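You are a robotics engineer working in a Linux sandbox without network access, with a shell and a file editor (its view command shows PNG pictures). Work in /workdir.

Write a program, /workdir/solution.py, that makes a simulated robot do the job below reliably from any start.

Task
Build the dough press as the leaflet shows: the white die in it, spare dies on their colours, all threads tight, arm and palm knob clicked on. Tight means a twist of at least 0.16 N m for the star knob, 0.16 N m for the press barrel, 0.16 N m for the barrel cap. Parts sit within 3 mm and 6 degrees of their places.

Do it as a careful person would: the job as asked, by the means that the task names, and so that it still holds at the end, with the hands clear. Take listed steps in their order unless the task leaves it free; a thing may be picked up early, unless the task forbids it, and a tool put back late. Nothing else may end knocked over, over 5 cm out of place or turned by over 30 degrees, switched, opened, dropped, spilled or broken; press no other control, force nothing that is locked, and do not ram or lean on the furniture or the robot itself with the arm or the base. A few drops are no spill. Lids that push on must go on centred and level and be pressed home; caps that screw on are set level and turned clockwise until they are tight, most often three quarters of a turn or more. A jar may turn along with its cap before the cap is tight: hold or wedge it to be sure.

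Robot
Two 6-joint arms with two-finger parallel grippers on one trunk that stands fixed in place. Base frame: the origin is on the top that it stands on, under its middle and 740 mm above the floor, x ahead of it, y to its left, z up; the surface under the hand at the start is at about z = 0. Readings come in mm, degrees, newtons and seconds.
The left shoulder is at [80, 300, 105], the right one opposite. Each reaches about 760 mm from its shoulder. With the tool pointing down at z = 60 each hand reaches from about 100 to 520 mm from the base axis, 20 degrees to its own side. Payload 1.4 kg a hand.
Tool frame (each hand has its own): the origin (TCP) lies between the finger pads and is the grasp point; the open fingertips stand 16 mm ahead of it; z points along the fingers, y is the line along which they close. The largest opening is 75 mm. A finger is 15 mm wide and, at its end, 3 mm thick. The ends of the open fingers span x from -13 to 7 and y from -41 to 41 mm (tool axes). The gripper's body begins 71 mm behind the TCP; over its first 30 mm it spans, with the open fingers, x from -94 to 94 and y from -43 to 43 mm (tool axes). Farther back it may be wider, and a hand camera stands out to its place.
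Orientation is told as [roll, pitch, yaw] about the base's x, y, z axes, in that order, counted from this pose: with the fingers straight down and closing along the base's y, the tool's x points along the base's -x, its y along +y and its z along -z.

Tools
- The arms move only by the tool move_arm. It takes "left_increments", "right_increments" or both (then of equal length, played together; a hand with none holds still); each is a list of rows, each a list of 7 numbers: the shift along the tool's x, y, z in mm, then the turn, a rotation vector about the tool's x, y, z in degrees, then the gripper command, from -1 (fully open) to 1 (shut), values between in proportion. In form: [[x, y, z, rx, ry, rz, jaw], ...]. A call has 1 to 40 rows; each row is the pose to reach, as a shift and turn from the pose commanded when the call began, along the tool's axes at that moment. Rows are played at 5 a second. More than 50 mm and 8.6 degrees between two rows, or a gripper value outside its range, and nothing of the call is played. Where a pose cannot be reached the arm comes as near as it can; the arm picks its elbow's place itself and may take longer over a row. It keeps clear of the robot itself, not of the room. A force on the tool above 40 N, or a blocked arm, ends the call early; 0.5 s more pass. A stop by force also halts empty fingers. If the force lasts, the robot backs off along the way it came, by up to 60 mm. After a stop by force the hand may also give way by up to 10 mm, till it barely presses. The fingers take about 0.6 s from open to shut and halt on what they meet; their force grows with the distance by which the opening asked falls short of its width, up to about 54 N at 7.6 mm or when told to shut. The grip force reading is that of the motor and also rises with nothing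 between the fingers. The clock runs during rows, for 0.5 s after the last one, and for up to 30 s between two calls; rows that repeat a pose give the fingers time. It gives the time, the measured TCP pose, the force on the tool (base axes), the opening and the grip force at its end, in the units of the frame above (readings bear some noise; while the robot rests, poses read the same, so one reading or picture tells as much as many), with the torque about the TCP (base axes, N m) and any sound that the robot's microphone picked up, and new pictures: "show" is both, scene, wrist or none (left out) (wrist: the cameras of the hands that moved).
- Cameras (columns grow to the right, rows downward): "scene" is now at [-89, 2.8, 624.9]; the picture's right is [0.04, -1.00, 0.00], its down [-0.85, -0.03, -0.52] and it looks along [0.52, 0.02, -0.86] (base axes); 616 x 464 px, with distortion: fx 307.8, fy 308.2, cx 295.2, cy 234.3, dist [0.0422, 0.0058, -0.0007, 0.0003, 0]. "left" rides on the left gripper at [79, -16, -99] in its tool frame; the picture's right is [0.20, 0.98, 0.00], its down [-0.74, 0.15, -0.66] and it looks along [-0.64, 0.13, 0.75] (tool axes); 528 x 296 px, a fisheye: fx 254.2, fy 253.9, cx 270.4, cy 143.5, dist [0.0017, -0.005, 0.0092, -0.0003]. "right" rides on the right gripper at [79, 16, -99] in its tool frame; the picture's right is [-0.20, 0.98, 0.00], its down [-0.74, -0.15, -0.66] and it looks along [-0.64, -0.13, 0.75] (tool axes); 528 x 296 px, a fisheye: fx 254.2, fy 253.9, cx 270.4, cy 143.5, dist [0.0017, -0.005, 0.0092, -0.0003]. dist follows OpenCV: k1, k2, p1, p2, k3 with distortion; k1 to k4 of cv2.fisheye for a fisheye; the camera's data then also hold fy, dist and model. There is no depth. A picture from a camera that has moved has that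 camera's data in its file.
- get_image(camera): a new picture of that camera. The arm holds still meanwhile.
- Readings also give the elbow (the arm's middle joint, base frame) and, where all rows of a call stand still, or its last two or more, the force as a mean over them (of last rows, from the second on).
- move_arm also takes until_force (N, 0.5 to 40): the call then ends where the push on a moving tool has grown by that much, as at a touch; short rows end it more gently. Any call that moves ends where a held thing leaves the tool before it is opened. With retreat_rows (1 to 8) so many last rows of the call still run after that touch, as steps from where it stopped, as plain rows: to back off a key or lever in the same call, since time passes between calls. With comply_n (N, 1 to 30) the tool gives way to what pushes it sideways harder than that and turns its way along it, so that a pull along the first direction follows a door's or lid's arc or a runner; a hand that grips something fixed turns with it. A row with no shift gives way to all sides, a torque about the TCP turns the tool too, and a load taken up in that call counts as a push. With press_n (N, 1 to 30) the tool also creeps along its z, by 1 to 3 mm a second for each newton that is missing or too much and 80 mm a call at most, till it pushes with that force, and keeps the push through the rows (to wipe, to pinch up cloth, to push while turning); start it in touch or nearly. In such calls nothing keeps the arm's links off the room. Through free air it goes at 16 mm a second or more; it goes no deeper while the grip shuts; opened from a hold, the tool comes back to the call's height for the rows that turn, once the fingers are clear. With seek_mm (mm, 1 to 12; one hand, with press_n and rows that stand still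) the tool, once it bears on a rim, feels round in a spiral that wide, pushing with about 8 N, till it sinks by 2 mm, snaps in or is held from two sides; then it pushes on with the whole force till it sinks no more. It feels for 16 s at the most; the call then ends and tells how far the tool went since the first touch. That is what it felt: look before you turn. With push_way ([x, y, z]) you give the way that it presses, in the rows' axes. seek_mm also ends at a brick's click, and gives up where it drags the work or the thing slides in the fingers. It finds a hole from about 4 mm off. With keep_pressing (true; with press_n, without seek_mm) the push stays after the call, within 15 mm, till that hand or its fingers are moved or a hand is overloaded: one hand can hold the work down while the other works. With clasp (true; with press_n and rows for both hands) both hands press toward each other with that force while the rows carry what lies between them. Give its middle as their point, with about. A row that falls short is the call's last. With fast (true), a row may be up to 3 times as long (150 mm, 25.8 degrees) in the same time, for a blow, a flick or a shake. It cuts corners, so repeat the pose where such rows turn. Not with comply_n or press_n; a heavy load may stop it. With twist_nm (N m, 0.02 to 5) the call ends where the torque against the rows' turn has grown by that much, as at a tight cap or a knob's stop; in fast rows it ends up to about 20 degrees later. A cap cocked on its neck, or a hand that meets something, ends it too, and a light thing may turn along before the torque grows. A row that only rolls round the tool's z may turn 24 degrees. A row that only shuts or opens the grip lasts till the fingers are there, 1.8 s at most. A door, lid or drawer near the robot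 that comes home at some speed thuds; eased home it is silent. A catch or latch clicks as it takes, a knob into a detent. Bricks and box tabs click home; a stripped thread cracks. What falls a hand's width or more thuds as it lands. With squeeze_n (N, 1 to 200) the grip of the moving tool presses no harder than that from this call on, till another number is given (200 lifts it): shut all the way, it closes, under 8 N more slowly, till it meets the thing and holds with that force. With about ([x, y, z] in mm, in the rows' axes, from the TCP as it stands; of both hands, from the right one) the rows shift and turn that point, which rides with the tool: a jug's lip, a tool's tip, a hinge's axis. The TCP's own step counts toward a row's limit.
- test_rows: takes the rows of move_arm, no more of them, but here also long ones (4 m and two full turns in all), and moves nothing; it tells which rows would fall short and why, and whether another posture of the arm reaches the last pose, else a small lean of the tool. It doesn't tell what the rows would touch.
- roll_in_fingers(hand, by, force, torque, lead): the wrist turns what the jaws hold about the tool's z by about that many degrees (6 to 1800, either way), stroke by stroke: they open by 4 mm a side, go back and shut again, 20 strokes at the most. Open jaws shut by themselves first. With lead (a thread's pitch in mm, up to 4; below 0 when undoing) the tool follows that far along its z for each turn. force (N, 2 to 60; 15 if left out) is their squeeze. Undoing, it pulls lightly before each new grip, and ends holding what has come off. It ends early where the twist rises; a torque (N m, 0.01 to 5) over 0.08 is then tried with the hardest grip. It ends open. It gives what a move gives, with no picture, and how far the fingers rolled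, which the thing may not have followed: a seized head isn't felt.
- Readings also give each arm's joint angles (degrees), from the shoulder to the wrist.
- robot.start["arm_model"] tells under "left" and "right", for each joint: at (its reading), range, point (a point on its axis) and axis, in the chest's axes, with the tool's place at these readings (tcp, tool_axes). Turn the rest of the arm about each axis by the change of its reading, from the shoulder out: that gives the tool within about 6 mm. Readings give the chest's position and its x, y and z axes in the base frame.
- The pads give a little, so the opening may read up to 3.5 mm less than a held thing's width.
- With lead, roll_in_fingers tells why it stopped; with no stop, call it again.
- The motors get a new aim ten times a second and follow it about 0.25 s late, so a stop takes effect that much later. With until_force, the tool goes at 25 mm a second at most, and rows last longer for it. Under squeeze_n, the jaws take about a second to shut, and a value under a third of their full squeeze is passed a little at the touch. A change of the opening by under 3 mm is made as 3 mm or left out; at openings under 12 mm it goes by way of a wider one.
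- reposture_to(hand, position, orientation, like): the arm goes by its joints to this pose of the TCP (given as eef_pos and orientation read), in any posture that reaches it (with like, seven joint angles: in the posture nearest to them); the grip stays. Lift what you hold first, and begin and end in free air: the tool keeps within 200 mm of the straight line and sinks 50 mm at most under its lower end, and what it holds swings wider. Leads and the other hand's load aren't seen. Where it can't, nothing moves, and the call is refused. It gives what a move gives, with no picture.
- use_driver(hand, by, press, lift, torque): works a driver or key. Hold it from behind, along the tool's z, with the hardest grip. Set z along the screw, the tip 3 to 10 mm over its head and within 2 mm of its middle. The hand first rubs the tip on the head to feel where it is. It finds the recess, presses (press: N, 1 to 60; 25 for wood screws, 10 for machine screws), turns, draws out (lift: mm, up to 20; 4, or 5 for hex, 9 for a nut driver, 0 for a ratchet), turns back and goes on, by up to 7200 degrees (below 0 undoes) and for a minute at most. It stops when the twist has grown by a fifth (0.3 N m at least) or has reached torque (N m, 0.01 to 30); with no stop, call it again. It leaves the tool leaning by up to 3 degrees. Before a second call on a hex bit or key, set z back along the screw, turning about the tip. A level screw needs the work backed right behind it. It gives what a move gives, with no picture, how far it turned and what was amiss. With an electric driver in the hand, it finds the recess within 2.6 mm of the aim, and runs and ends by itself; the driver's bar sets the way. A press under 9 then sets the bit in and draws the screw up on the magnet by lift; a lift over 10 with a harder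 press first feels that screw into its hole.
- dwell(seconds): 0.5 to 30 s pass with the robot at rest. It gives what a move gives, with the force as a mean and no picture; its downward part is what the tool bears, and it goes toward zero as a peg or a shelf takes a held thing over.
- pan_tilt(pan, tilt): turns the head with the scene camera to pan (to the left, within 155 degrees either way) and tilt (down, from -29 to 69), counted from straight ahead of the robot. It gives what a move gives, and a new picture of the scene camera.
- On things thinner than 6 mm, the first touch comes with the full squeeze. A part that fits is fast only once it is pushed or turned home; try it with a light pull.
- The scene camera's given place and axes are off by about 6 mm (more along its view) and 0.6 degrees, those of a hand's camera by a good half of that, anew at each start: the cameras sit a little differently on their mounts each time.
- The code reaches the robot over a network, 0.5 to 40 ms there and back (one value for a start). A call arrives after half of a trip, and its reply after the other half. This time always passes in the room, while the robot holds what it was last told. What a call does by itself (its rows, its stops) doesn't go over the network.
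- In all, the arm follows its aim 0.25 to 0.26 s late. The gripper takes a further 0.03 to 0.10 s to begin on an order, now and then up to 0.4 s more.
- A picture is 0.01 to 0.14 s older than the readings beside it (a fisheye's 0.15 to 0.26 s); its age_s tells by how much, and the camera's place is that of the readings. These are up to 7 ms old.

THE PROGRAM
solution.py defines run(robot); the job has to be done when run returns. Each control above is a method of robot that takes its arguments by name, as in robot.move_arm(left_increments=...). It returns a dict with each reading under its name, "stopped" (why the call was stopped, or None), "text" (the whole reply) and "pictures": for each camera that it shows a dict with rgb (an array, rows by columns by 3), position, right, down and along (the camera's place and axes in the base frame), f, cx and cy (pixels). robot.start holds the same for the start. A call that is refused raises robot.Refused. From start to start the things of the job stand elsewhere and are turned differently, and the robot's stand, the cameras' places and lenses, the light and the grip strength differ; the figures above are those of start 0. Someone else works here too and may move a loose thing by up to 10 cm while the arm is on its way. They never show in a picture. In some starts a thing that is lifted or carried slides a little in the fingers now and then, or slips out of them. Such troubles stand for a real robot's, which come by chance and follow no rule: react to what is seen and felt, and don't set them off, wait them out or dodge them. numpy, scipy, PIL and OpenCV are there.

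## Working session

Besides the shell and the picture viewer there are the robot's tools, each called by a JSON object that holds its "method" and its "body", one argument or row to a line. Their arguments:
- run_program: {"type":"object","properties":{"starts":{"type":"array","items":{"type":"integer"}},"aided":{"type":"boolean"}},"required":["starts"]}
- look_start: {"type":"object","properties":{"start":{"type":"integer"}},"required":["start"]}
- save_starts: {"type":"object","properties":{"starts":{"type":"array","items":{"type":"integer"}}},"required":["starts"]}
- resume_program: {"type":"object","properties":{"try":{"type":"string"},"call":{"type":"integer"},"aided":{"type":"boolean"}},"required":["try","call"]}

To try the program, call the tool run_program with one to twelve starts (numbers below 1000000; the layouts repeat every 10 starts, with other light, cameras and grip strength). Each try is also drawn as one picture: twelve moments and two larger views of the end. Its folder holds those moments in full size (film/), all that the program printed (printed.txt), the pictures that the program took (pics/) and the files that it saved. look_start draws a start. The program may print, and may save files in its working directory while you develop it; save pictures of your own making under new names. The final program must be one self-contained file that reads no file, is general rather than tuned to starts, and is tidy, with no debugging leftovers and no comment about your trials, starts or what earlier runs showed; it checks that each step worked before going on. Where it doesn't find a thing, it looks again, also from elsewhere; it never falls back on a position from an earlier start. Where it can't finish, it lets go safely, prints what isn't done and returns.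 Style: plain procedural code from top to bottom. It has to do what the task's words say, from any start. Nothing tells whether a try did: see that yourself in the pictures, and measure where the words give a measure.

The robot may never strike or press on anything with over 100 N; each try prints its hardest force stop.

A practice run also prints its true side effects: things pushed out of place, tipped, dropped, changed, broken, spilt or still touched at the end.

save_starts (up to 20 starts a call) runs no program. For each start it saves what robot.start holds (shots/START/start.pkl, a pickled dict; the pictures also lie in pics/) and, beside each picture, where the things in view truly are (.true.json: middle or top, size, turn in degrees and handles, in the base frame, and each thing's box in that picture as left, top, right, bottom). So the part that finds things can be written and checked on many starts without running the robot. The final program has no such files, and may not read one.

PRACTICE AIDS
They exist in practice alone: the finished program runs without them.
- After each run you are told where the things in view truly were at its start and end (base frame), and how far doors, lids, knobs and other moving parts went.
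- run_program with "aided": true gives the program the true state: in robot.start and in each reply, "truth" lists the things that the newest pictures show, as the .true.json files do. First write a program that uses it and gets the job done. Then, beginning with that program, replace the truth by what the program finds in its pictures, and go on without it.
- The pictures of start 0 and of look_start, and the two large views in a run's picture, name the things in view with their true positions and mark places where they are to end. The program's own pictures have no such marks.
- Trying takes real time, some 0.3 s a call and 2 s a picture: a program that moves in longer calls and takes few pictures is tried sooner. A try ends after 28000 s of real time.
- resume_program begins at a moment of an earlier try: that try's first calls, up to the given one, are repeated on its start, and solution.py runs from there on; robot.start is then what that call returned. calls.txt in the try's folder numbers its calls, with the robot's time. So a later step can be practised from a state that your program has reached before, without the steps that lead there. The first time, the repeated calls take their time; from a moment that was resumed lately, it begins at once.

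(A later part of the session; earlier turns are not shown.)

```bash
cd /workdir; cat src/50_room.py src/55_motion.py src/60_plan.py
```

```text
# ---------------------------------------------------------------- room for the arms

LINK_BALLS = {1: [(0, 0, z, 42) for z in (0, 55, 110, 165, 215, 264)],
              2: [(-60, 0, z, 40) for z in (30, 85, 140, 195, 245)] + [(-42, 0, 0, 48)],
              3: [(0, 0, 37, 40), (0, 0, 74, 40), (-38, 0, 40, 34), (-60, 0, 72, 42)]}
HAND_BALLS = [(-44, 0, -135, 36), (-44, 0, -105, 36), (-72, 0, -86, 22), (0, 25, -84, 19), (0, -25, -84, 19)]
HAND_BALLS += [(x, y, -86, 21) for x in (-58, -25) for y in (-70, -38, 38, 70)]
CAMERA_BALLS = [(79, -16, -101, 21), (45, -12, -116, 13), (15, -6, -130, 13)]
FINGER_BALLS = [(4.7, 1.4, 13.1, 2), (-4.3, 1.4, 13.1, 2), (4, 2.2, 3, 3), (-11, 2, 3, 3), (3, 3.2, -10, 4.5),
                (-20, 2.5, -10, 4.5), (1, 7, -28, 8), (-30, 6, -28, 8), (-1, 14, -52, 14), (-26, 13, -52, 14), (-48, 10, -56, 13)]
POLE = [drum(50, 0, 50), drum(36, 0, 105, -12), hull([(x - z * 0.267, y, z) for x, y in corners(24, 24) for z in (0, 700)])]
PLATES = {hand: [prism(corners(36, 100, 60, 300 * s), 0, 6)] for hand, s in SIDE.items()}
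BASES = {hand: [drum(42, 0, 105, 60, 300 * s)] for hand, s in SIDE.items()}
TRUNK = {'solids': sum([*BASES.values(), *PLATES.values()], POLE), 'middle': np.zeros(3), 'size': 1000}
LINKS = sum(map(len, LINK_BALLS.values()))
BULK = LINKS + len(HAND_BALLS) + len(CAMERA_BALLS)
FAR = 60.0
PARKED = np.array([0, -35, 95, 15, 90, 0.0])


def other_hand(hand):
    return 'left' if hand == 'right' else 'right'


def arm_balls(hand, q, opening, load=None):
    """Balls that cover an arm: their centres and radii. Those of the links come first, those of fingers and load last."""
    frames = link_frames(hand, q)
    fingers = np.array(FINGER_BALLS) + (0, opening / 2, 0, 0)
    tool = [HAND_BALLS, np.array(CAMERA_BALLS) * (1, SIDE[hand], 1, 1), fingers, fingers * (1, -1, 1, 1)]
    if load:
        points = edge_points(SHAPES[load[0]], shift(300, 0, 300))
        points = apply(load[1], points[::max(1, len(points) // 40)])
        tool.append(np.c_[points, np.zeros(len(points))])
    groups = {k: np.array(balls, float) for k, balls in {**LINK_BALLS, 6: np.vstack(tool)}.items()}
    return (np.concatenate([apply(frames[k], balls[:, :3]) for k, balls in groups.items()], -2),
            np.concatenate([balls[:, 3] for balls in groups.values()]))


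def load_of(hand):
    return next(((name, JOB['things'][name]['pose']) for name in known_things() if JOB['things'][name]['on'] == hand), None)


def room(hand, q, opening, load=None, skip=(), finger_worth=1.0, alone=False):
    """The least gap between an arm at these true joint angles and all else; gaps at fingers and load may count for more.

    An arm that works alone has the other one parked.
    """
    centres, radii = arm_balls(hand, q, opening, load)
    other = other_hand(hand)
    placed = apply(where(hand + ' foot'), centres)
    gaps = np.minimum(placed[..., 2], distance(POLE + PLATES[hand] + PLATES[other] + BASES[other], centres))
    gaps[..., 2:] = np.minimum(gaps[..., 2:], (JOB['walls'] - placed[..., 2:, :2]).min(-1))
    own = norm(centres[..., LINKS:, None, :] - centres[..., None, :4, :], axis=-1).min(-1) - radii[0]
    gaps[..., LINKS:] = np.minimum(gaps[..., LINKS:], np.minimum(own, distance(BASES[hand], centres[..., LINKS:, :])))
    for name in known_things():
        if name not in skip and JOB['things'][name]['on'] != hand:
            form, T = SHAPES[name], where(name)
            near = norm(placed - apply(T, form['middle'][None]), axis=-1) < form['size'] + radii + FAR
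            gaps[near] = np.minimum(gaps[near], distance(form['solids'], apply(inv(T), placed[near])))
    for centre, radius in zip(*arm_balls(other, PARKED if alone else posture(other), JOB[other]['opening'])):
        if radius > 7 and abs(centre[1] - np.clip(centre[1], centres[..., 1].min(), centres[..., 1].max())) < 150:
            gaps = np.minimum(gaps, norm(centres - centre, axis=-1) - radius - 10)
    gaps = gaps - radii
    gaps[..., BULK:] *= finger_worth
    return np.minimum(gaps[..., 1:].min(-1), FAR)


def joints_for(hand, T):
    """The true joint angles that put the tool at a pose."""
    return inverse(hand, inv(where(hand + ' foot')) @ T @ inv(JOB['things'][hand]['pose']))


def slack(hand, q):
    """How far, in degrees, the motors are from their limits and the wrist from the first axis."""
    motors = q - (posture(hand) - JOB[hand]['motors'])
    pitches = np.radians(np.cumsum(motors[..., 1:4], -1))
    out = SHOULDER + (np.sin(pitches) * (UPPER_ARM, FOREARM, WRIST)).sum(-1) - FOREARM_RISE * np.cos(pitches[..., 1])
    return np.minimum(np.minimum(motors - LOWEST, HIGHEST - motors).min(-1), (out - 105) / 3)


def find_way(hand, goal):
    """A smooth way in joint space that keeps clear of things, bent at random till it does."""
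    start, load = posture(hand), load_of(hand)
    opening = JOB['reading'][hand + '_opening'] if load else JOB[hand]['opening']
    along = np.linspace(0, 1, int(np.clip(abs(goal - start).max() / 2.5, 8, 36)))[:, None]
    straight = start + along * (goal - start)
    bows = np.sin(np.pi * along * (1, 2, 3)) / (1, 2, 3)
    ends = room(hand, straight[[0, -1]], opening, load)
    strayed = np.minimum(along, 1 - along)[:, 0] * len(along) * 4
    wanted = np.minimum(32, np.where(along[:, 0] < 0.5, ends[0], ends[1]) + strayed)
    least = min(0, *slack(hand, straight[[0, -1]]))
    random = np.random.default_rng(len(along) + int(JOB['reading']['time']))
    best = np.zeros((3, 6))
    for k, scatter in enumerate((0, 6, 12, 20, 10, 5, 3, 25, 15, 8, 4)):
        tries = best + scatter * random.normal(size=(70 if k else 1, 3, 6)) * random.uniform(0.2, 1, (70 if k else 1, 1, 1))
        tries[0] = best
        ways = straight + bows @ tries
        gaps = room(hand, ways, opening, load)
        lack = np.maximum(wanted - gaps, 0) + 8 * np.maximum(least - slack(hand, ways), 0)
        costs = (lack ** 2).mean(1) + 0.2 * lack.max(1) ** 2 + 0.25 * norm(np.diff(ways, axis=1), axis=2).sum(1)
        i = costs.argmin()
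        best = tries[i]
        fair = (gaps[i] >= np.minimum(wanted - 3, 10)).all() and slack(hand, ways[i]).min() > least - 2
        if lack[i].max() < 4 and k in (0, 4, 5) or fair and k >= 6:
            return ways[i]
    raise RuntimeError('found no clear way for the %s arm' % hand)


# ---------------------------------------------------------------- moving the arms
# The joints are springs with friction: a command leads its joint by the friction's share, and by that of a wanted force.

LAG = np.array([0.4, 0.8, 0.95, 0.72, 0.72, 0.62])
STIFFNESS = np.radians([80, 80, 80, 10, 10, 10])
WEIGHTS = {'barrel': 2.3, 'barrel cap': 1.3, 'plunger': 0.8, 'press arm': 1.2, 'drip cup': 0.8}


def act(control, **arguments):
    """Calls a control of the robot and takes in its readings."""
    reply = getattr(JOB['robot'], control)(**arguments)
    if 'left_eef_pos' in reply:
        JOB['reading'] = reply
        for hand in SIDE:
            JOB[hand]['motors'] = inverse(hand, read_pose(hand))
    return reply


def anchor(hand):
    """Commands the pose that the tool has, so that the commanded pose is known again."""
    arm, reading = JOB[hand], JOB['reading']
    arm['command'], arm['adrift'] = arm['motors'], False
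    act('reposture_to', hand=hand, position=reading[hand + '_eef_pos'], orientation=reading[hand + '_orientation'])


def play(hand, commands, **options):
    """Plays joint commands as rows; raises if they were cut short or the hand lost its load."""
    arm = JOB[hand]
    for k in range(0, len(commands), 40):
        poses = forward(hand, [arm['command'], *commands[k:k + 40]])
        steps = untwist(inv(poses[:-1]) @ poses[1:])
        fast = bool(norm(steps[:, :3], axis=1).max() > 48 or norm(steps[:, 3:], axis=1).max() > 8)
        rows = np.c_[untwist(inv(poses[0]) @ poses[1:]), np.full(len(steps), 1 - arm['opening'] / 37.5)]
        reply = act('move_arm', **{hand + '_increments': rows.tolist()}, fast=fast, **options)
        arm['command'] = commands[k:k + 40][-1]
        halted = reply['stopped'] or 'out of reach' in reply['text'] and 'a pose was out of reach'
        if halted:
            arm['command'], arm['push'], arm['adrift'] = arm['motors'], np.zeros(6), True
        load = load_of(hand)
        if load and reply[hand + '_opening'] < arm['held width'] - 5:
            believe(load[0], where(load[0]), spread(30, 30))
            raise RuntimeError('the %s slipped out of the fingers' % load[0])
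        if halted and 'torque grew' in halted:
            break
        if halted:
            raise RuntimeError('the %s arm stopped: %s' % (hand, halted))
    return reply


def lead_for(hand, q, force):
    """The lead by which the joints bear the load's weight and push the load, or else the fingertips, with a force."""
    load = load_of(hand)
    at = apply(forward(hand, q) @ load[1], SHAPES[load[0]]['middle'][None])[0] if load else forward(hand, q)[:3, 3]
    force = np.add(force, (0, 0, WEIGHTS.get(load[0], 0.2) if load else 0))
    return joint_twists(hand, q)[0].T @ np.r_[force, np.radians(np.cross(at, force))] * 0.0573 / STIFFNESS


def steer(hand, way, rest=2, force=(0, 0, 0), **options):
    """Follows true joint angles, one for each row, with a lead against friction and for a force."""
    arm = JOB[hand]
    if arm['adrift']:
        anchor(hand)
    bend, before = posture(hand) - arm['motors'], arm['motors']
    lead = arm['sag'] + np.clip(arm['command'] - before - arm['push'] - arm['sag'], -2 * LAG, 2 * LAG)
    here, heading, commands = before, np.zeros(6), []
    for q in np.array(way) - bend:
        moving = abs(q - here) > 0.05
        heading = np.where(moving, np.sign(q - here), heading)
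        lead = np.where(moving & (heading * (lead - arm['sag']) < 0.6 * LAG), arm['sag'] + 0.9 * heading * LAG, lead)
        here = np.where(moving, q, here)
        commands.append(here + lead)
    push = lead_for(hand, way[-1], force)
    commands = commands + np.linspace(arm['push'], push, len(commands) + 1)[1:]
    arm['push'] = push
    reply = play(hand, [*commands] + [commands[-1]] * rest, **options)
    if rest > 1 and not np.any(force):
        surprise = np.clip(arm['command'] - arm['motors'] - push - heading * LAG - arm['sag'], -0.7, 0.7)
        arm['sag'] = np.clip(arm['sag'] + 0.45 * surprise * (heading * (arm['motors'] - before) > 0.5), -1.2, 1.2)
    return reply


def paced(hand, way, mm):
    """Cuts a way into rows of at most so many mm, easing in and out."""
    poses = forward(hand, way)
    steps = untwist(inv(poses[:-1]) @ poses[1:])
    lengths = np.max([norm(steps[:, :3], axis=1), 3 * norm(steps[:, 3:], axis=1), 4 * abs(np.diff(way, axis=0)[:, :5]).max(1)], 0)
    marks = np.r_[0, np.cumsum(lengths + 1e-6)]
    count = int(marks[-1] / mm + 0.6) + 1 + (marks[-1] > mm)
    ramp = np.arange(1, count + 1)
    pace = np.minimum(1, np.minimum(ramp / 2, ramp[::-1] / 2.5))
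    return np.stack([np.interp(np.cumsum(pace) / pace.sum() * marks[-1], marks, joint) for joint in np.transpose(way)], 1)


def travel(hand, goal, rest=2):
    steer(hand, paced(hand, find_way(hand, goal), 46 if load_of(hand) else 56), rest)


def glide(hand, T, mm=12, **options):
    """Moves the tool to a pose in a straight line."""
    start = where(hand)
    way = joints_for(hand, start @ twist(np.linspace(0, 1, 12)[:, None] * untwist(inv(start) @ T)))
    if slack(hand, way[-1]) < -3:
        raise RuntimeError('a pose is beyond the %s arm' % hand)
    return steer(hand, paced(hand, way, mm), **options)


def settle(hand, T, tolerance, tries=3):
    """Corrects the tool's place till it is within the tolerance."""
    for _ in range(tries):
        if norm((where(hand) - T)[:3, 3] * (1, 1, 0.6)) < tolerance:
            break
        glide(hand, T, rest=1)


def relax(hand):
    """Lets the arm stop pushing."""
    arm = JOB[hand]
    rows = 1 + int(abs(arm['push']).sum() / 7)
    arm['push'] = lead_for(hand, posture(hand), 0)
    play(hand, np.linspace(arm['command'], arm['motors'] + arm['sag'] + arm['push'], rows + 1)[1:])


def set_jaws(hand, opening, squeeze=200):
    if JOB[hand]['adrift']:
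        anchor(hand)
    JOB[hand]['opening'] = float(opening)
    return play(hand, [JOB[hand]['command']], squeeze_n=squeeze)[hand + '_opening']


def park(hand):
    if abs(posture(hand) - PARKED).max() > 8:
        travel(hand, PARKED, 0)


# ---------------------------------------------------------------- choosing grips
# A grip is the tool's pose in the part's frame. Round parts may be taken from any side and set down in any turn.

def grips(heights, depth, tilts, width, headings=(0,), x=0.0, seating=0.0):
    """Grips whose pads meet the part at these heights, so far ahead of the TCP, with the tool tilted about its closing line."""
    return [{'pose': shift(x, 0, height) @ turn('z', heading) @ turn('y', -tilt) @ DOWN @ shift(z=-depth), 'depth': depth,
             'width': width, 'cost': (tilt / 25) ** 2, 'seating': seating}
            for height, tilt, heading in itertools.product(heights, tilts, headings)]


BARRED = 1000.0
ARM_RING = 90.0
MILD = (-40, -30, -20, -10, 0, 10, 20, 30, 40)
STEEP = MILD + (-75, -62, -50, 50, 62, 75)
GRIPS = {**dict.fromkeys([*POCKETS, 'white die'], grips([8.5], 11, MILD, 46)),
         'cleaning pin': grips([48], 5, STEEP, 13), 'drip cup': grips([22], 5, STEEP, 52),
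         'press arm': grips([7.5], 10, MILD, 31.6, (0, 180))
         + grips([8], 10, MILD[::2], 66, np.add.outer((0, 180), (-50, -25, 0, 25, 50)).ravel(), ARM_RING, BARRED),
         'star knob': grips([12], 8, STEEP, 36), 'barrel': grips([45, 60], 2, STEEP + (88,), 53), 'plunger': grips([88], 4, STEEP, 9.8),
         'barrel cap': grips([10], 9, STEEP, 60), 'palm knob': grips([23.5], 8, STEEP, 40)}

# Each part: what it goes on, its place there, the rims on its way (their height above that place, and how far the part
# must sink past them to count as in), and how it is made fast.
STEPS = {**{name: ('stand', shift(x, POCKET_ROW, POCKET_FLOOR), [(4, 1.3)], 'laid') for name, x in POCKETS.items()},
         'cleaning pin': ('stand', shift(*PIN_BLOCK, 17.5), [(20.5, 2.5)], 'laid'),
         'drip cup': ('stand', shift(*PRESS_AXIS, POCKET_FLOOR), [(4, 1.8)], 'laid'),
         'press arm': ('stand', shift(*POST, 95), [(25, 2.5), (10.3, 2.5)], 'clicked'),
         'star knob': ('stand', shift(*POST, 107), [(13, 2)], 'screwed'),
         'white die': ('press arm', shift(ARM_RING, 0, 14.8), [(4.9, 1.5)], 'laid'),
         'barrel': ('press arm', shift(ARM_RING, 0, 12.4), [(14.4, 2.5), (7.3, 0.8)], 'screwed'),
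         'plunger': ('barrel', shift(z=14.4), [(70.6, 2.5)], 'laid'),
         'barrel cap': ('barrel', shift(z=73), [(45, 2.5), (12, 2)], 'screwed'),
         'palm knob': ('plunger', shift(z=101), [(14, 2)], 'clicked')}


def column(name, key):
    return np.array([grip[key] for grip in GRIPS[name]])


def turns_of(name, step):
    """The turns about its axis that make no difference to a part."""
    return np.zeros(1) if name == 'press arm' else np.arange(0, 360.0, step)


def hover(name):
    """The height over its seat at which a part is clear of all rims; the cap's hole lies deep in its skirt."""
    return STEPS[name][2][0][0] + (26 if name == 'barrel cap' else 14)


def wide(name):
    return min(75, column(name, 'width').max() + 20)


def backed_off(name, grip):
    """The grip drawn back along the fingers till their tips are clear of the part."""
    points = apply(inv(grip), SHAPES[name]['edges'][::5, :3])
    ahead = np.where(abs(points[..., 0] + 10) < 45, points[..., 2], np.inf).min(-1)
    return grip @ shift(z=ahead - 15 - 18)


def whim(shape):
    """Random costs that grow with each failed try, so that the next one is made differently."""
    return np.random.default_rng(JOB['tries']).uniform(0, 3 * JOB['tries'], shape)


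def strain_of(hand, poses, opening, *skip):
    """What it costs to pass through tool poses, the first of them at the work; rows are choices."""
    q = joints_for(hand, poses)
    spare = slack(hand, q).min(-1)
    costs = np.full(spare.shape, BARRED)
    able = spare > 0
    if able.any():
        q = q[able]
        gap = room(hand, q, opening, skip=skip, finger_worth=5, alone=True).min(-1)
        costs[able] = (BARRED * (gap < 0) + (np.maximum(22 - gap, 0) / 7) ** 2 + (np.maximum(10 - spare[able], 0) / 5) ** 2
                       + (q[:, 0, 5] / 90) ** 2 + ((q[:, 0, 4] - 90) / 45) ** 2 + (np.maximum(60 - q[:, 0, 2], 0) / 25) ** 2)
    return costs


def handling_costs(hand, name, pose, grip, rise, sunk=0.0):
    """The cost of taking or leaving a part at these poses with these grips."""
    at = shift(z=sunk) @ pose @ grip
    away = shift(z=sunk) @ pose @ backed_off(name, grip)
    return strain_of(hand, np.stack([at, (at + away) / 2, away, shift(z=rise) @ at], -3), wide(name), name)


def cloth_risk(name, tool):
    """By how much the napkin is too near to the fingertips or to what lies between them."""
    tips = np.array([(x, y * wide(name) / 2, 15) for x in (-6, 6) for y in (-1, -0.7, 0, 0.7, 1)])
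    return np.maximum(16 - napkin_gap(apply(tool, tips)).min(-1), 0)


def taking_costs(hand, name, pose):
    """For each grip and each side of the part."""
    grip = turn('z', turns_of(name, 15)) @ column(name, 'pose')[:, None]
    return handling_costs(hand, name, pose, grip, 30) + column(name, 'cost')[:, None] + cloth_risk(name, pose @ grip) / 2


def seat_of(name):
    parent, seat = STEPS[name][:2]
    return where(parent) @ seat


def seating_costs(hand, name, grip):
    """For each of these grips and each turn of the part on its seat; a thread needs room to be turned clockwise."""
    fastening = STEPS[name][3]
    seats = seat_of(name) @ turn('z', turns_of(name, 10))
    costs = handling_costs(hand, name, seats, grip[:, None], hover(name), 2.5 if fastening == 'laid' else 0.5)
    if fastening == 'screwed':
        turning = strain_of(hand, (seats @ grip[:, None])[:, :, None], wide(name), name)
        stroke = np.cumprod([np.roll(turning, k, 1) < 12 for k in range(1, 10)], 0).sum(0)
        costs = costs + 0.5 * (9 - stroke) + BARRED * (stroke < 4)
    return costs


def free_places(name, lying=False):
    """Level places where a part can stand or lie for a while, the roomiest first."""
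    x, y = np.mgrid[40:570:6.0, -350:510:6.0]
    height, edge = support(x, y)
    points = np.stack([x, y, height + 6], -1)
    gaps = np.min([clearance(points, name), distance(TRUNK['solids'], points) - 30, napkin_gap(points) - 20,
                   norm(points - middle_of('holder'), axis=-1) - 22, np.where(edge < 7, 0, FAR)], 0)
    middles = np.mgrid[15:len(x) - 15:2, 15:len(x.T) - 15:2].reshape(2, -1)
    places, rests = [], resting_poses(name)[::2]
    for rest in rests[(lean(rests) > 45) == lying]:
        footprint = apply(rest, edge_points(SHAPES[name], shift(100, 0, -3000) @ rest))[:, :2]
        least = gaps[tuple(middles[:, :, None] + np.unique(np.round(footprint / 6).astype(int), axis=0).T[:, None])].min(1)
        merit = np.where(least > 16, least - 0.05 * abs(y[tuple(middles)] - where('stand')[1, 3] + 100), -BARRED)
        for _ in range(4 if lying else 14):
            if merit.max() > -BARRED:
                i, j = middles[:, merit.argmax()]
                merit[norm(middles.T - (i, j), axis=1) < 9] = -BARRED
                places.append(shift(x[i, j], y[i, j], height[i, j]) @ rest)
    return places


def plan(name):
    """The hand and grip with which to take a part, and the place to set it down if it has to be taken anew (else None)."""
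    pose, sides = where(name), turns_of(name, 15)
    taking = {hand: taking_costs(hand, name, pose) + whim((len(GRIPS[name]), 1)) + whim(len(sides)) for hand in SIDE}
    seating = {hand: seating_costs(hand, name, column(name, 'pose')).min(1) + column(name, 'cost') + column(name, 'seating')
               for hand in SIDE}
    choices = [(taking[hand].min(1) + seating[hand], hand, None) for hand in SIDE]
    for lying, fair in ((False, 10), (True, BARRED)):
        for place in free_places(name, lying) if min(costs.min() for costs, _, _ in choices) > fair else []:
            there = {hand: taking_costs(hand, name, place).min(1) for hand in SIDE}
            onward = min((there[hand] + seating[hand]).min() for hand in SIDE)
            detour = 8 + 0.005 * norm((place - pose)[:2, 3])
            choices += [(taking[hand].min(1) + there[hand] + onward + detour, hand, place) for hand in SIDE]
    costs, hand, place = min(choices, key=lambda choice: choice[0].min())
    if costs.min() >= BARRED:
        raise RuntimeError('found no grip for the %s' % name)
    grip = GRIPS[name][costs.argmin()]
    return hand, {**grip, 'pose': turn('z', sides[taking[hand][costs.argmin()].argmin()]) @ grip['pose']}, place
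```

```bash
cd /workdir; cat src/65_seek.py src/70_handle.py
```

```text
# ---------------------------------------------------------------- keeping track of the table

def find_anew(names, picture):
    """Looks for things afresh; those that the picture does not show are taken to be where they were."""
    before = {name: (thing['pose'], JOB['cov'][thing['rows'], thing['rows']].copy(), thing['on'])
              for name, thing in JOB['things'].items() if name in names}
    for name in names:
        lose(name)
    scan(picture, names)
    for name in names:
        if lost(name):
            believe(name, *before[name])
        elif name in JOB['done']:
            JOB['done'].remove(name)


def review(picture):
    """Follows the loose things that are no longer where they were."""
    if spot('stand', picture, (0, NUDGED)) is False:
        find_anew(['stand'], picture)
    loose = [name for name in (*FIXTURES[1:], *STEPS) if not lost(name) and (JOB['things'][name]['on'] is None or name in POCKETS)]
    fits = {name: match(name, picture, spread(1.5, 1.5)) for name in loose if JOB['things'][name]['on'] not in SIDE}
    find_anew([name for name, seen in fits.items() if seen and seen['amount'] > 25 and seen['match'] < 0.55], picture)


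def turn_head(pan, tilt):
    return take_in('scene', act('pan_tilt', pan=float(pan), tilt=float(tilt))['pictures']['scene'])


def look_over(picture):
    """Finds all that is lost in a picture of the head camera."""
    review(picture)
    scan(picture, ['stand'])
    if not lost('stand'):
        scan(picture, FIXTURES)
        scan(picture, STEPS)


def survey():
    """Raises the arms and looks over the whole table; the head ends facing the stand."""
    for hand in SIDE:
        park(hand)
    picture = turn_head(25, 58)
    look_over(picture)
    chart(picture)
    if any(map(lost, SHAPES)):
        look_over(turn_head(-22, 60))
    if lost('stand'):
        raise RuntimeError('the stand is not to be seen')
    look_over(turn_head(angle(*(middle_of('stand') - where('head')[:3, 3])[1::-1]) - 8, 57))


def calibrate(hand):
    """Learns an arm's errors by looking at the stand from two places."""
    park(other_hand(hand))
    for along, near in ((-100, 260), (70, 200)):
        point = apply(where('stand'), np.array([[along * SIDE[hand], 0, PLATE_TOP]]))[0]
        watch(hand, point, ['stand'], hand + ' camera' if near < 250 else None, near)
        picture = look(hand)
        if not spot('stand', picture):
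            forget_bends(hand, 1)
            raise RuntimeError('the %s hand does not see the stand where it was' % hand)
        spot(hand + ' board', picture, least=0.6)


def fold_napkin(near):
    """Pinches the napkin's edge next to a place and lays it back towards the napkin's middle."""
    cloth = JOB['napkin']
    edge = cloth[norm(cloth - near, axis=1).argmin()]
    way = np.r_[unit(cloth.mean(0) - edge), 0]
    inward, headings, tilts = (a.ravel() for a in np.meshgrid((35, 45, 55), np.arange(0, 360, 15), np.arange(0, 61, 10)))
    pinch = shift(*(np.r_[edge, 4] + inward[:, None] * way).T) @ turn('z', headings) @ turn('y', -tilts) @ DOWN @ shift(z=-15)
    stops = shift(*(np.outer((0, 0, 60, 60, 60), way) + np.outer((0, 60, 55, 30, 95), (0, 0, 1))).T) @ pinch[:, None]
    hand = 'left' if edge[1] > 0 else 'right'
    costs = strain_of(hand, stops, 44) + (tilts / 30) ** 2 + ((inward - 40) / 12) ** 2 + whim(len(tilts))
    if costs.min() >= BARRED:
        raise RuntimeError('found no way to lay back the napkin')
    pinch, above, carried, laid, clear = stops[costs.argmin()]
    park(other_hand(hand))
    JOB[hand]['opening'] = 44.0
    travel(hand, joints_for(hand, above))
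    glide(hand, pinch, 8, force=(0, 0, -1))
    if set_jaws(hand, 0, 20) < 20:
        glide(hand, above, rest=0)
        glide(hand, carried, rest=0)
        glide(hand, laid)
        above = clear
    set_jaws(hand, 55)
    glide(hand, above, rest=0)
    survey()


def seek(name):
    """Finds a lost part: with the head camera, then with the hands' cameras, and at last under the napkin."""
    if lost(name):
        survey()
    for aside in ((170, -110), (170, 110), (-90, 140), (-90, -140)):
        point = np.r_[np.clip(expected(name) + aside, TABLE[0] + 100, JOB['walls'] - 130), 10]
        hand = 'left' if point[1] > 0 else 'right'
        if lost(name):
            park(other_hand(hand))
            watch(hand, point, [], near=270)
            picture = look(hand)
            spot('stand', picture, (0, NUDGED))
            scan(picture, [name])
    if lost(name) and JOB['not at'].pop(name, None) and JOB['tries'] % 2:
        survey()
    for _ in range(3):
        if lost(name) and napkin_gap(expected(name)) < 280:
            fold_napkin(expected(name))
    if lost(name):
        raise RuntimeError('the %s is not to be found' % name)


# ---------------------------------------------------------------- taking and leaving parts

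def hand_over(name, to, cov):
    """From now on the thing goes with another."""
    T, _, known = relative(name, to)
    believe(name, T, known + cov, to)


def aim(name, pose):
    """The tool pose that brings a held part to a pose."""
    return pose @ inv(JOB['things'][name]['pose'])


def grasp(name, hand, grip):
    """Closes a hand on a part; tells whether the part was where it was thought to be."""
    park(other_hand(hand))
    JOB[hand]['opening'] = 75.0
    doubt(name, spread(1.5, 1))
    ready = backed_off(name, grip['pose'])
    for _ in range(3):
        travel(hand, joints_for(hand, where(name) @ ready), 3)
        picture = look(hand)
        if not spot(name, picture):
            JOB['not at'].setdefault(name, []).append(middle_of(name)[:2])
            lose(name)
            scan(picture, [name])
            return False
        if norm((where(name) @ ready - where(hand))[:3, 3]) < 9:
            break
    JOB[hand]['opening'] = wide(name)
    glide(hand, where(name) @ ready @ shift(z=12), rest=0)
    glide(hand, where(name) @ grip['pose'])
    settle(hand, where(name) @ grip['pose'], 1.2, 2)
    width = set_jaws(hand, 0)
    if not -5 < width - grip['width'] < 3:
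        doubt(name, SLID)
        raise RuntimeError('missed the %s' % name)
    JOB[hand]['held width'] = width
    off = untwist(relative(name, hand)[0] @ grip['pose']) * (1, 0, 1, 0, 1, 0)
    carry = adjoint(grip['pose'] @ shift(z=grip['depth']))
    believe(name, twist(off) @ inv(grip['pose']), carry @ spread((1.5, 0.3, 1.5), (0.6, 2.5, 1.5)) @ carry.T, hand)
    return True


def let_go(name, hand, on, cov):
    grip = inv(JOB['things'][name]['pose'])
    hand_over(name, on, cov)
    set_jaws(hand, wide(name))
    glide(hand, where(name) @ backed_off(name, grip), rest=3)


def study(name, cameras):
    """Looks at a part and at what it is to go on; tells whether the part is seen."""
    doubt(name, spread(0.3, 0.3))
    press_seen, part_seen = [], []
    for camera in cameras:
        picture = look(camera)
        press_seen.append(spot('stand', picture, (0, NUDGED)))
        for other in ('press arm', 'barrel', 'plunger'):
            if other in JOB['done']:
                press_seen.append(spot(other, picture))
        part_seen.append(spot(name, picture, (0, SLID)))
    if False in press_seen and True not in press_seen:
        raise RuntimeError('the stand is not where it was')
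    return any(part_seen)


def offset(name):
    """A part's place over its seat."""
    return (inv(seat_of(name)) @ where(name))[:3, 3]


def set_down(name, hand, place):
    grip = inv(JOB['things'][name]['pose'])
    places = place @ turn('z', turns_of(name, 10))
    place = places[handling_costs(hand, name, places, grip, 30).argmin()]
    travel(hand, joints_for(hand, aim(name, shift(z=25) @ place)), 3)
    spot(name, look(hand))
    glide(hand, aim(name, shift(z=5) @ place), rest=0)
    glide(hand, aim(name, shift(z=-2.5) @ place), 3)
    landed = shift(*(where(name) - place)[:2, 3]) @ place
    let_go(name, hand, None, spread(1, 1))
    believe(name, landed, resting_doubt(name, landed))


def over_seat(name, heading, height, aside=(0, 0, 0)):
    return aim(name, shift(*aside) @ seat_of(name) @ turn('z', heading) @ shift(z=height))


RASTER = [(0, 0)] + [(out, across * (-1) ** k) for k, (out, across) in enumerate(
    [(0, 1.5), (0, 1.5), (0.7, 1.5), (0.7, 2), (-0.7, 2), (-0.7, 2), (-1.4, 2), (-1.4, 2.5), (0, 2.5), (1.4, 2.5), (1.4, 2.5),
     (2.1, 2.5), (2.1, 3), (0.7, 3), (-0.7, 3), (-2.1, 3), (-2.1, 3), (-2.8, 3), (0, 3), (2.8, 3)])]


def feel_in(name, hand, heading, rim, sink):
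    """Lowers the part past a rim; if it bears on it, slides it lightly to and fro till it sinks."""
    if offset(name)[2] > rim + 4:
        glide(hand, over_seat(name, heading, rim + 3), 8, rest=3)
        study(name, SIDE)
    settle(hand, over_seat(name, heading, rim + 2), 0.6, 2)
    glide(hand, over_seat(name, heading, rim - 4.5), 2, rest=3, force=(0, 0, -0.3))
    outward = unit((seat_of(name) - shift(60, 300 * SIDE[hand]))[:3, 3] * (1, 1, 0))
    drag = 0.8
    for k, (out, across) in enumerate(RASTER):
        study(name, SIDE if k % 4 == 0 else [other_hand(hand)])
        if offset(name)[2] < rim - sink:
            return
        aside = out * outward + across * np.cross([0, 0, 1], outward)
        way = unit((seat_of(name)[:3, 3] + aside - where(name)[:3, 3]) * (1, 1, 0))
        glide(hand, over_seat(name, heading, offset(name)[2] - 2, aside), 2, rest=3, force=drag * way - (0, 0, 1))
        drag = np.clip(drag + 0.15 * (seat_of(name)[:3, 3] + aside - where(name)[:3, 3]) @ way, 0, 3)
    raise RuntimeError('the %s does not go in' % name)


def press(hand, force, rest=2):
    return glide(hand, shift(z=-0.5 * np.sign(force)) @ where(hand), rest=rest, force=(0, 0, -force))


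def holder_of(name):
    return JOB['things'][name]['on'] if JOB['things'][name]['on'] in SIDE else None


def bring(name):
    """Takes a part, by way of the table if need be, into a hand that can seat it."""
    folds = 0
    for _ in range(8):
        if holder_of(name):
            return holder_of(name)
        seek(name)
        hand, grip, place = plan(name)
        if folds < 2 and cloth_risk(name, where(name) @ grip['pose']) > 0:
            folds += 1
            fold_napkin(middle_of(name)[:2])
            continue
        if name == 'barrel' and lean(where(name)) > 45:
            park(other_hand(hand))
            watch(hand, middle_of(name), [name], near=220)
            find_anew([name], look(hand))
            hand, grip, place = plan(name)
        if grasp(name, hand, grip):
            glide(hand, shift(z=30) @ where(hand), rest=0)
            if place is not None:
                set_down(name, hand, place)
    raise RuntimeError('could not get a good grip on the %s' % name)


def observe(name, hand, height):
    """Has the other hand watch a part's seat; tells whether the part is seen."""
    placed = watch(other_hand(hand), seat_of(name)[:3, 3] + (0, 0, height), [name, STEPS[name][0]], hand + ' camera')
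    return study(name, [hand, other_hand(hand) if placed else 'scene'])


def line_up(name, hand):
    """Brings the held part over its seat; returns the turn in which it is to go on."""
    costs = seating_costs(hand, name, inv(JOB['things'][name]['pose'])[None])[0]
    if costs.min() >= BARRED:
        put_aside(hand)
        raise RuntimeError('the %s cannot be seated with this grip' % name)
    heading = turns_of(name, 10)[np.argmin(costs + whim(len(costs)))]
    travel(hand, joints_for(hand, over_seat(name, heading, hover(name))), 3)
    observe(name, hand, np.mean(STEPS[name][2], 0)[0])
    return heading


def put_aside(hand):
    """Sets down what a hand holds, at a free place."""
    name, held = load_of(hand)
    places = free_places(name) + free_places(name, True)
    costs = [handling_costs(hand, name, place @ turn('z', turns_of(name, 10)), inv(held), 30).min() + lean(place) / 3
             for place in places]
    if not places or min(costs) >= BARRED:
        raise RuntimeError('found no place for the %s' % name)
    set_down(name, hand, places[np.argmin(costs)])


def lay_in(name, hand, heading):
    glide(hand, over_seat(name, heading, -1.5), 8)
    let_go(name, hand, STEPS[name][0], spread(1.5, 1.5))


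def click_on(name, hand, heading):
    glide(hand, over_seat(name, heading, max(0, offset(name)[2] - 5)), 3, rest=0)
    for force in (5, 10, 16, 22, 28, 34):
        if 'heard' in press(hand, force)['text']:
            break
    relax(hand)
    let_go(name, hand, STEPS[name][0], spread(1.5, 1.5))
    doubt('stand', NUDGED / 4)


PITCHES = {'star knob': 1.5, 'barrel': 2.0, 'barrel cap': 2.0}
FIRM = 0.42


def swing(name, hand, grip, headings, heights, pace=56, **options):
    """Turns the tool about the seat's axis, from one heading and height to another."""
    poses = seat_of(name) @ turn('z', np.linspace(*headings, 30)) @ shift(z=np.linspace(*heights, 30)) @ grip
    return steer(hand, paced(hand, joints_for(hand, poses), pace), **options)


def stroke_ends(name, hand, grip, heading):
    """The headings between which the hand can turn the part."""
    ends = []
    for way in (1, -1):
        headings = heading + way * np.arange(0, 220, 5.0)
        poses = seat_of(name) @ turn('z', headings) @ shift(z=[[0], [8]]) @ grip
        costs = strain_of(hand, poses[..., None, :, :], wide(name), name).max(0)
        ends.append(headings[max(0, np.cumprod(costs < 15).sum() - 1)])
    return ends


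def screw_on(name, hand, heading):
    """Turns the part in strokes till the twist rises, and then makes sure that it is tight."""
    parent, seat = STEPS[name][:2]
    press(hand, 2)
    press(hand, 4, 3)
    study(name, SIDE)
    park(other_hand(hand))
    grip, height = inv(JOB['things'][name]['pose']), offset(name)[2]
    first, last = stroke_ends(name, hand, grip, heading)
    start, torque, to_go = heading, 0, 1.5 * 360 * max(height, 4) / PITCHES[name]
    believe(name, seat @ shift(z=height), spread((0.4, 0.4, 2), 0.7), parent)
    while True:
        set_jaws(hand, 0, 22)
        lower = max(0, height - PITCHES[name] * (start - last) / 360)
        reply = swing(name, hand, grip, (start, last), (height, lower), 22, rest=1, force=(0, 0, -1), twist_nm=0.25)
        held = inv(seat_of(name)) @ where(hand) @ inv(grip)
        end = last + (angle(held[1, 0], held[0, 0]) - last + 90) % 360 - 90
        height, to_go = np.interp(end, (last, start), (lower, height)), to_go - max(start - end, 40)
        if reply['stopped'] or reply[hand + '_wrist_torque'][2] > 0.25:
            set_jaws(hand, 0)
            for _ in range(5):
                reply = swing(name, hand, grip, (end, end - 1.5), (height, height), force=(0, 0, -1))
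                end, torque = end - 1.5, reply[hand + '_wrist_torque'][2]
                if torque > FIRM:
                    break
            relax(hand)
        set_jaws(hand, wide(name))
        if torque > FIRM or to_go < 0:
            break
        start = first
        swing(name, hand, grip, (end, start), (height, height), rest=0)
    swing(name, hand, grip, (end, heading), (height, height), rest=0)
    glide(hand, seat_of(name) @ turn('z', heading) @ shift(z=height) @ backed_off(name, grip), rest=3)
    JOB['things'][name]['pose'] = seat @ shift(z=height)
    doubt('stand', NUDGED / 4)
    if torque < FIRM:
        raise RuntimeError('the %s does not get tight' % name)
    observe(name, hand, SHAPES[name]['middle'][2] / 2)


FASTEN = {'laid': lay_in, 'clicked': click_on, 'screwed': screw_on}
```

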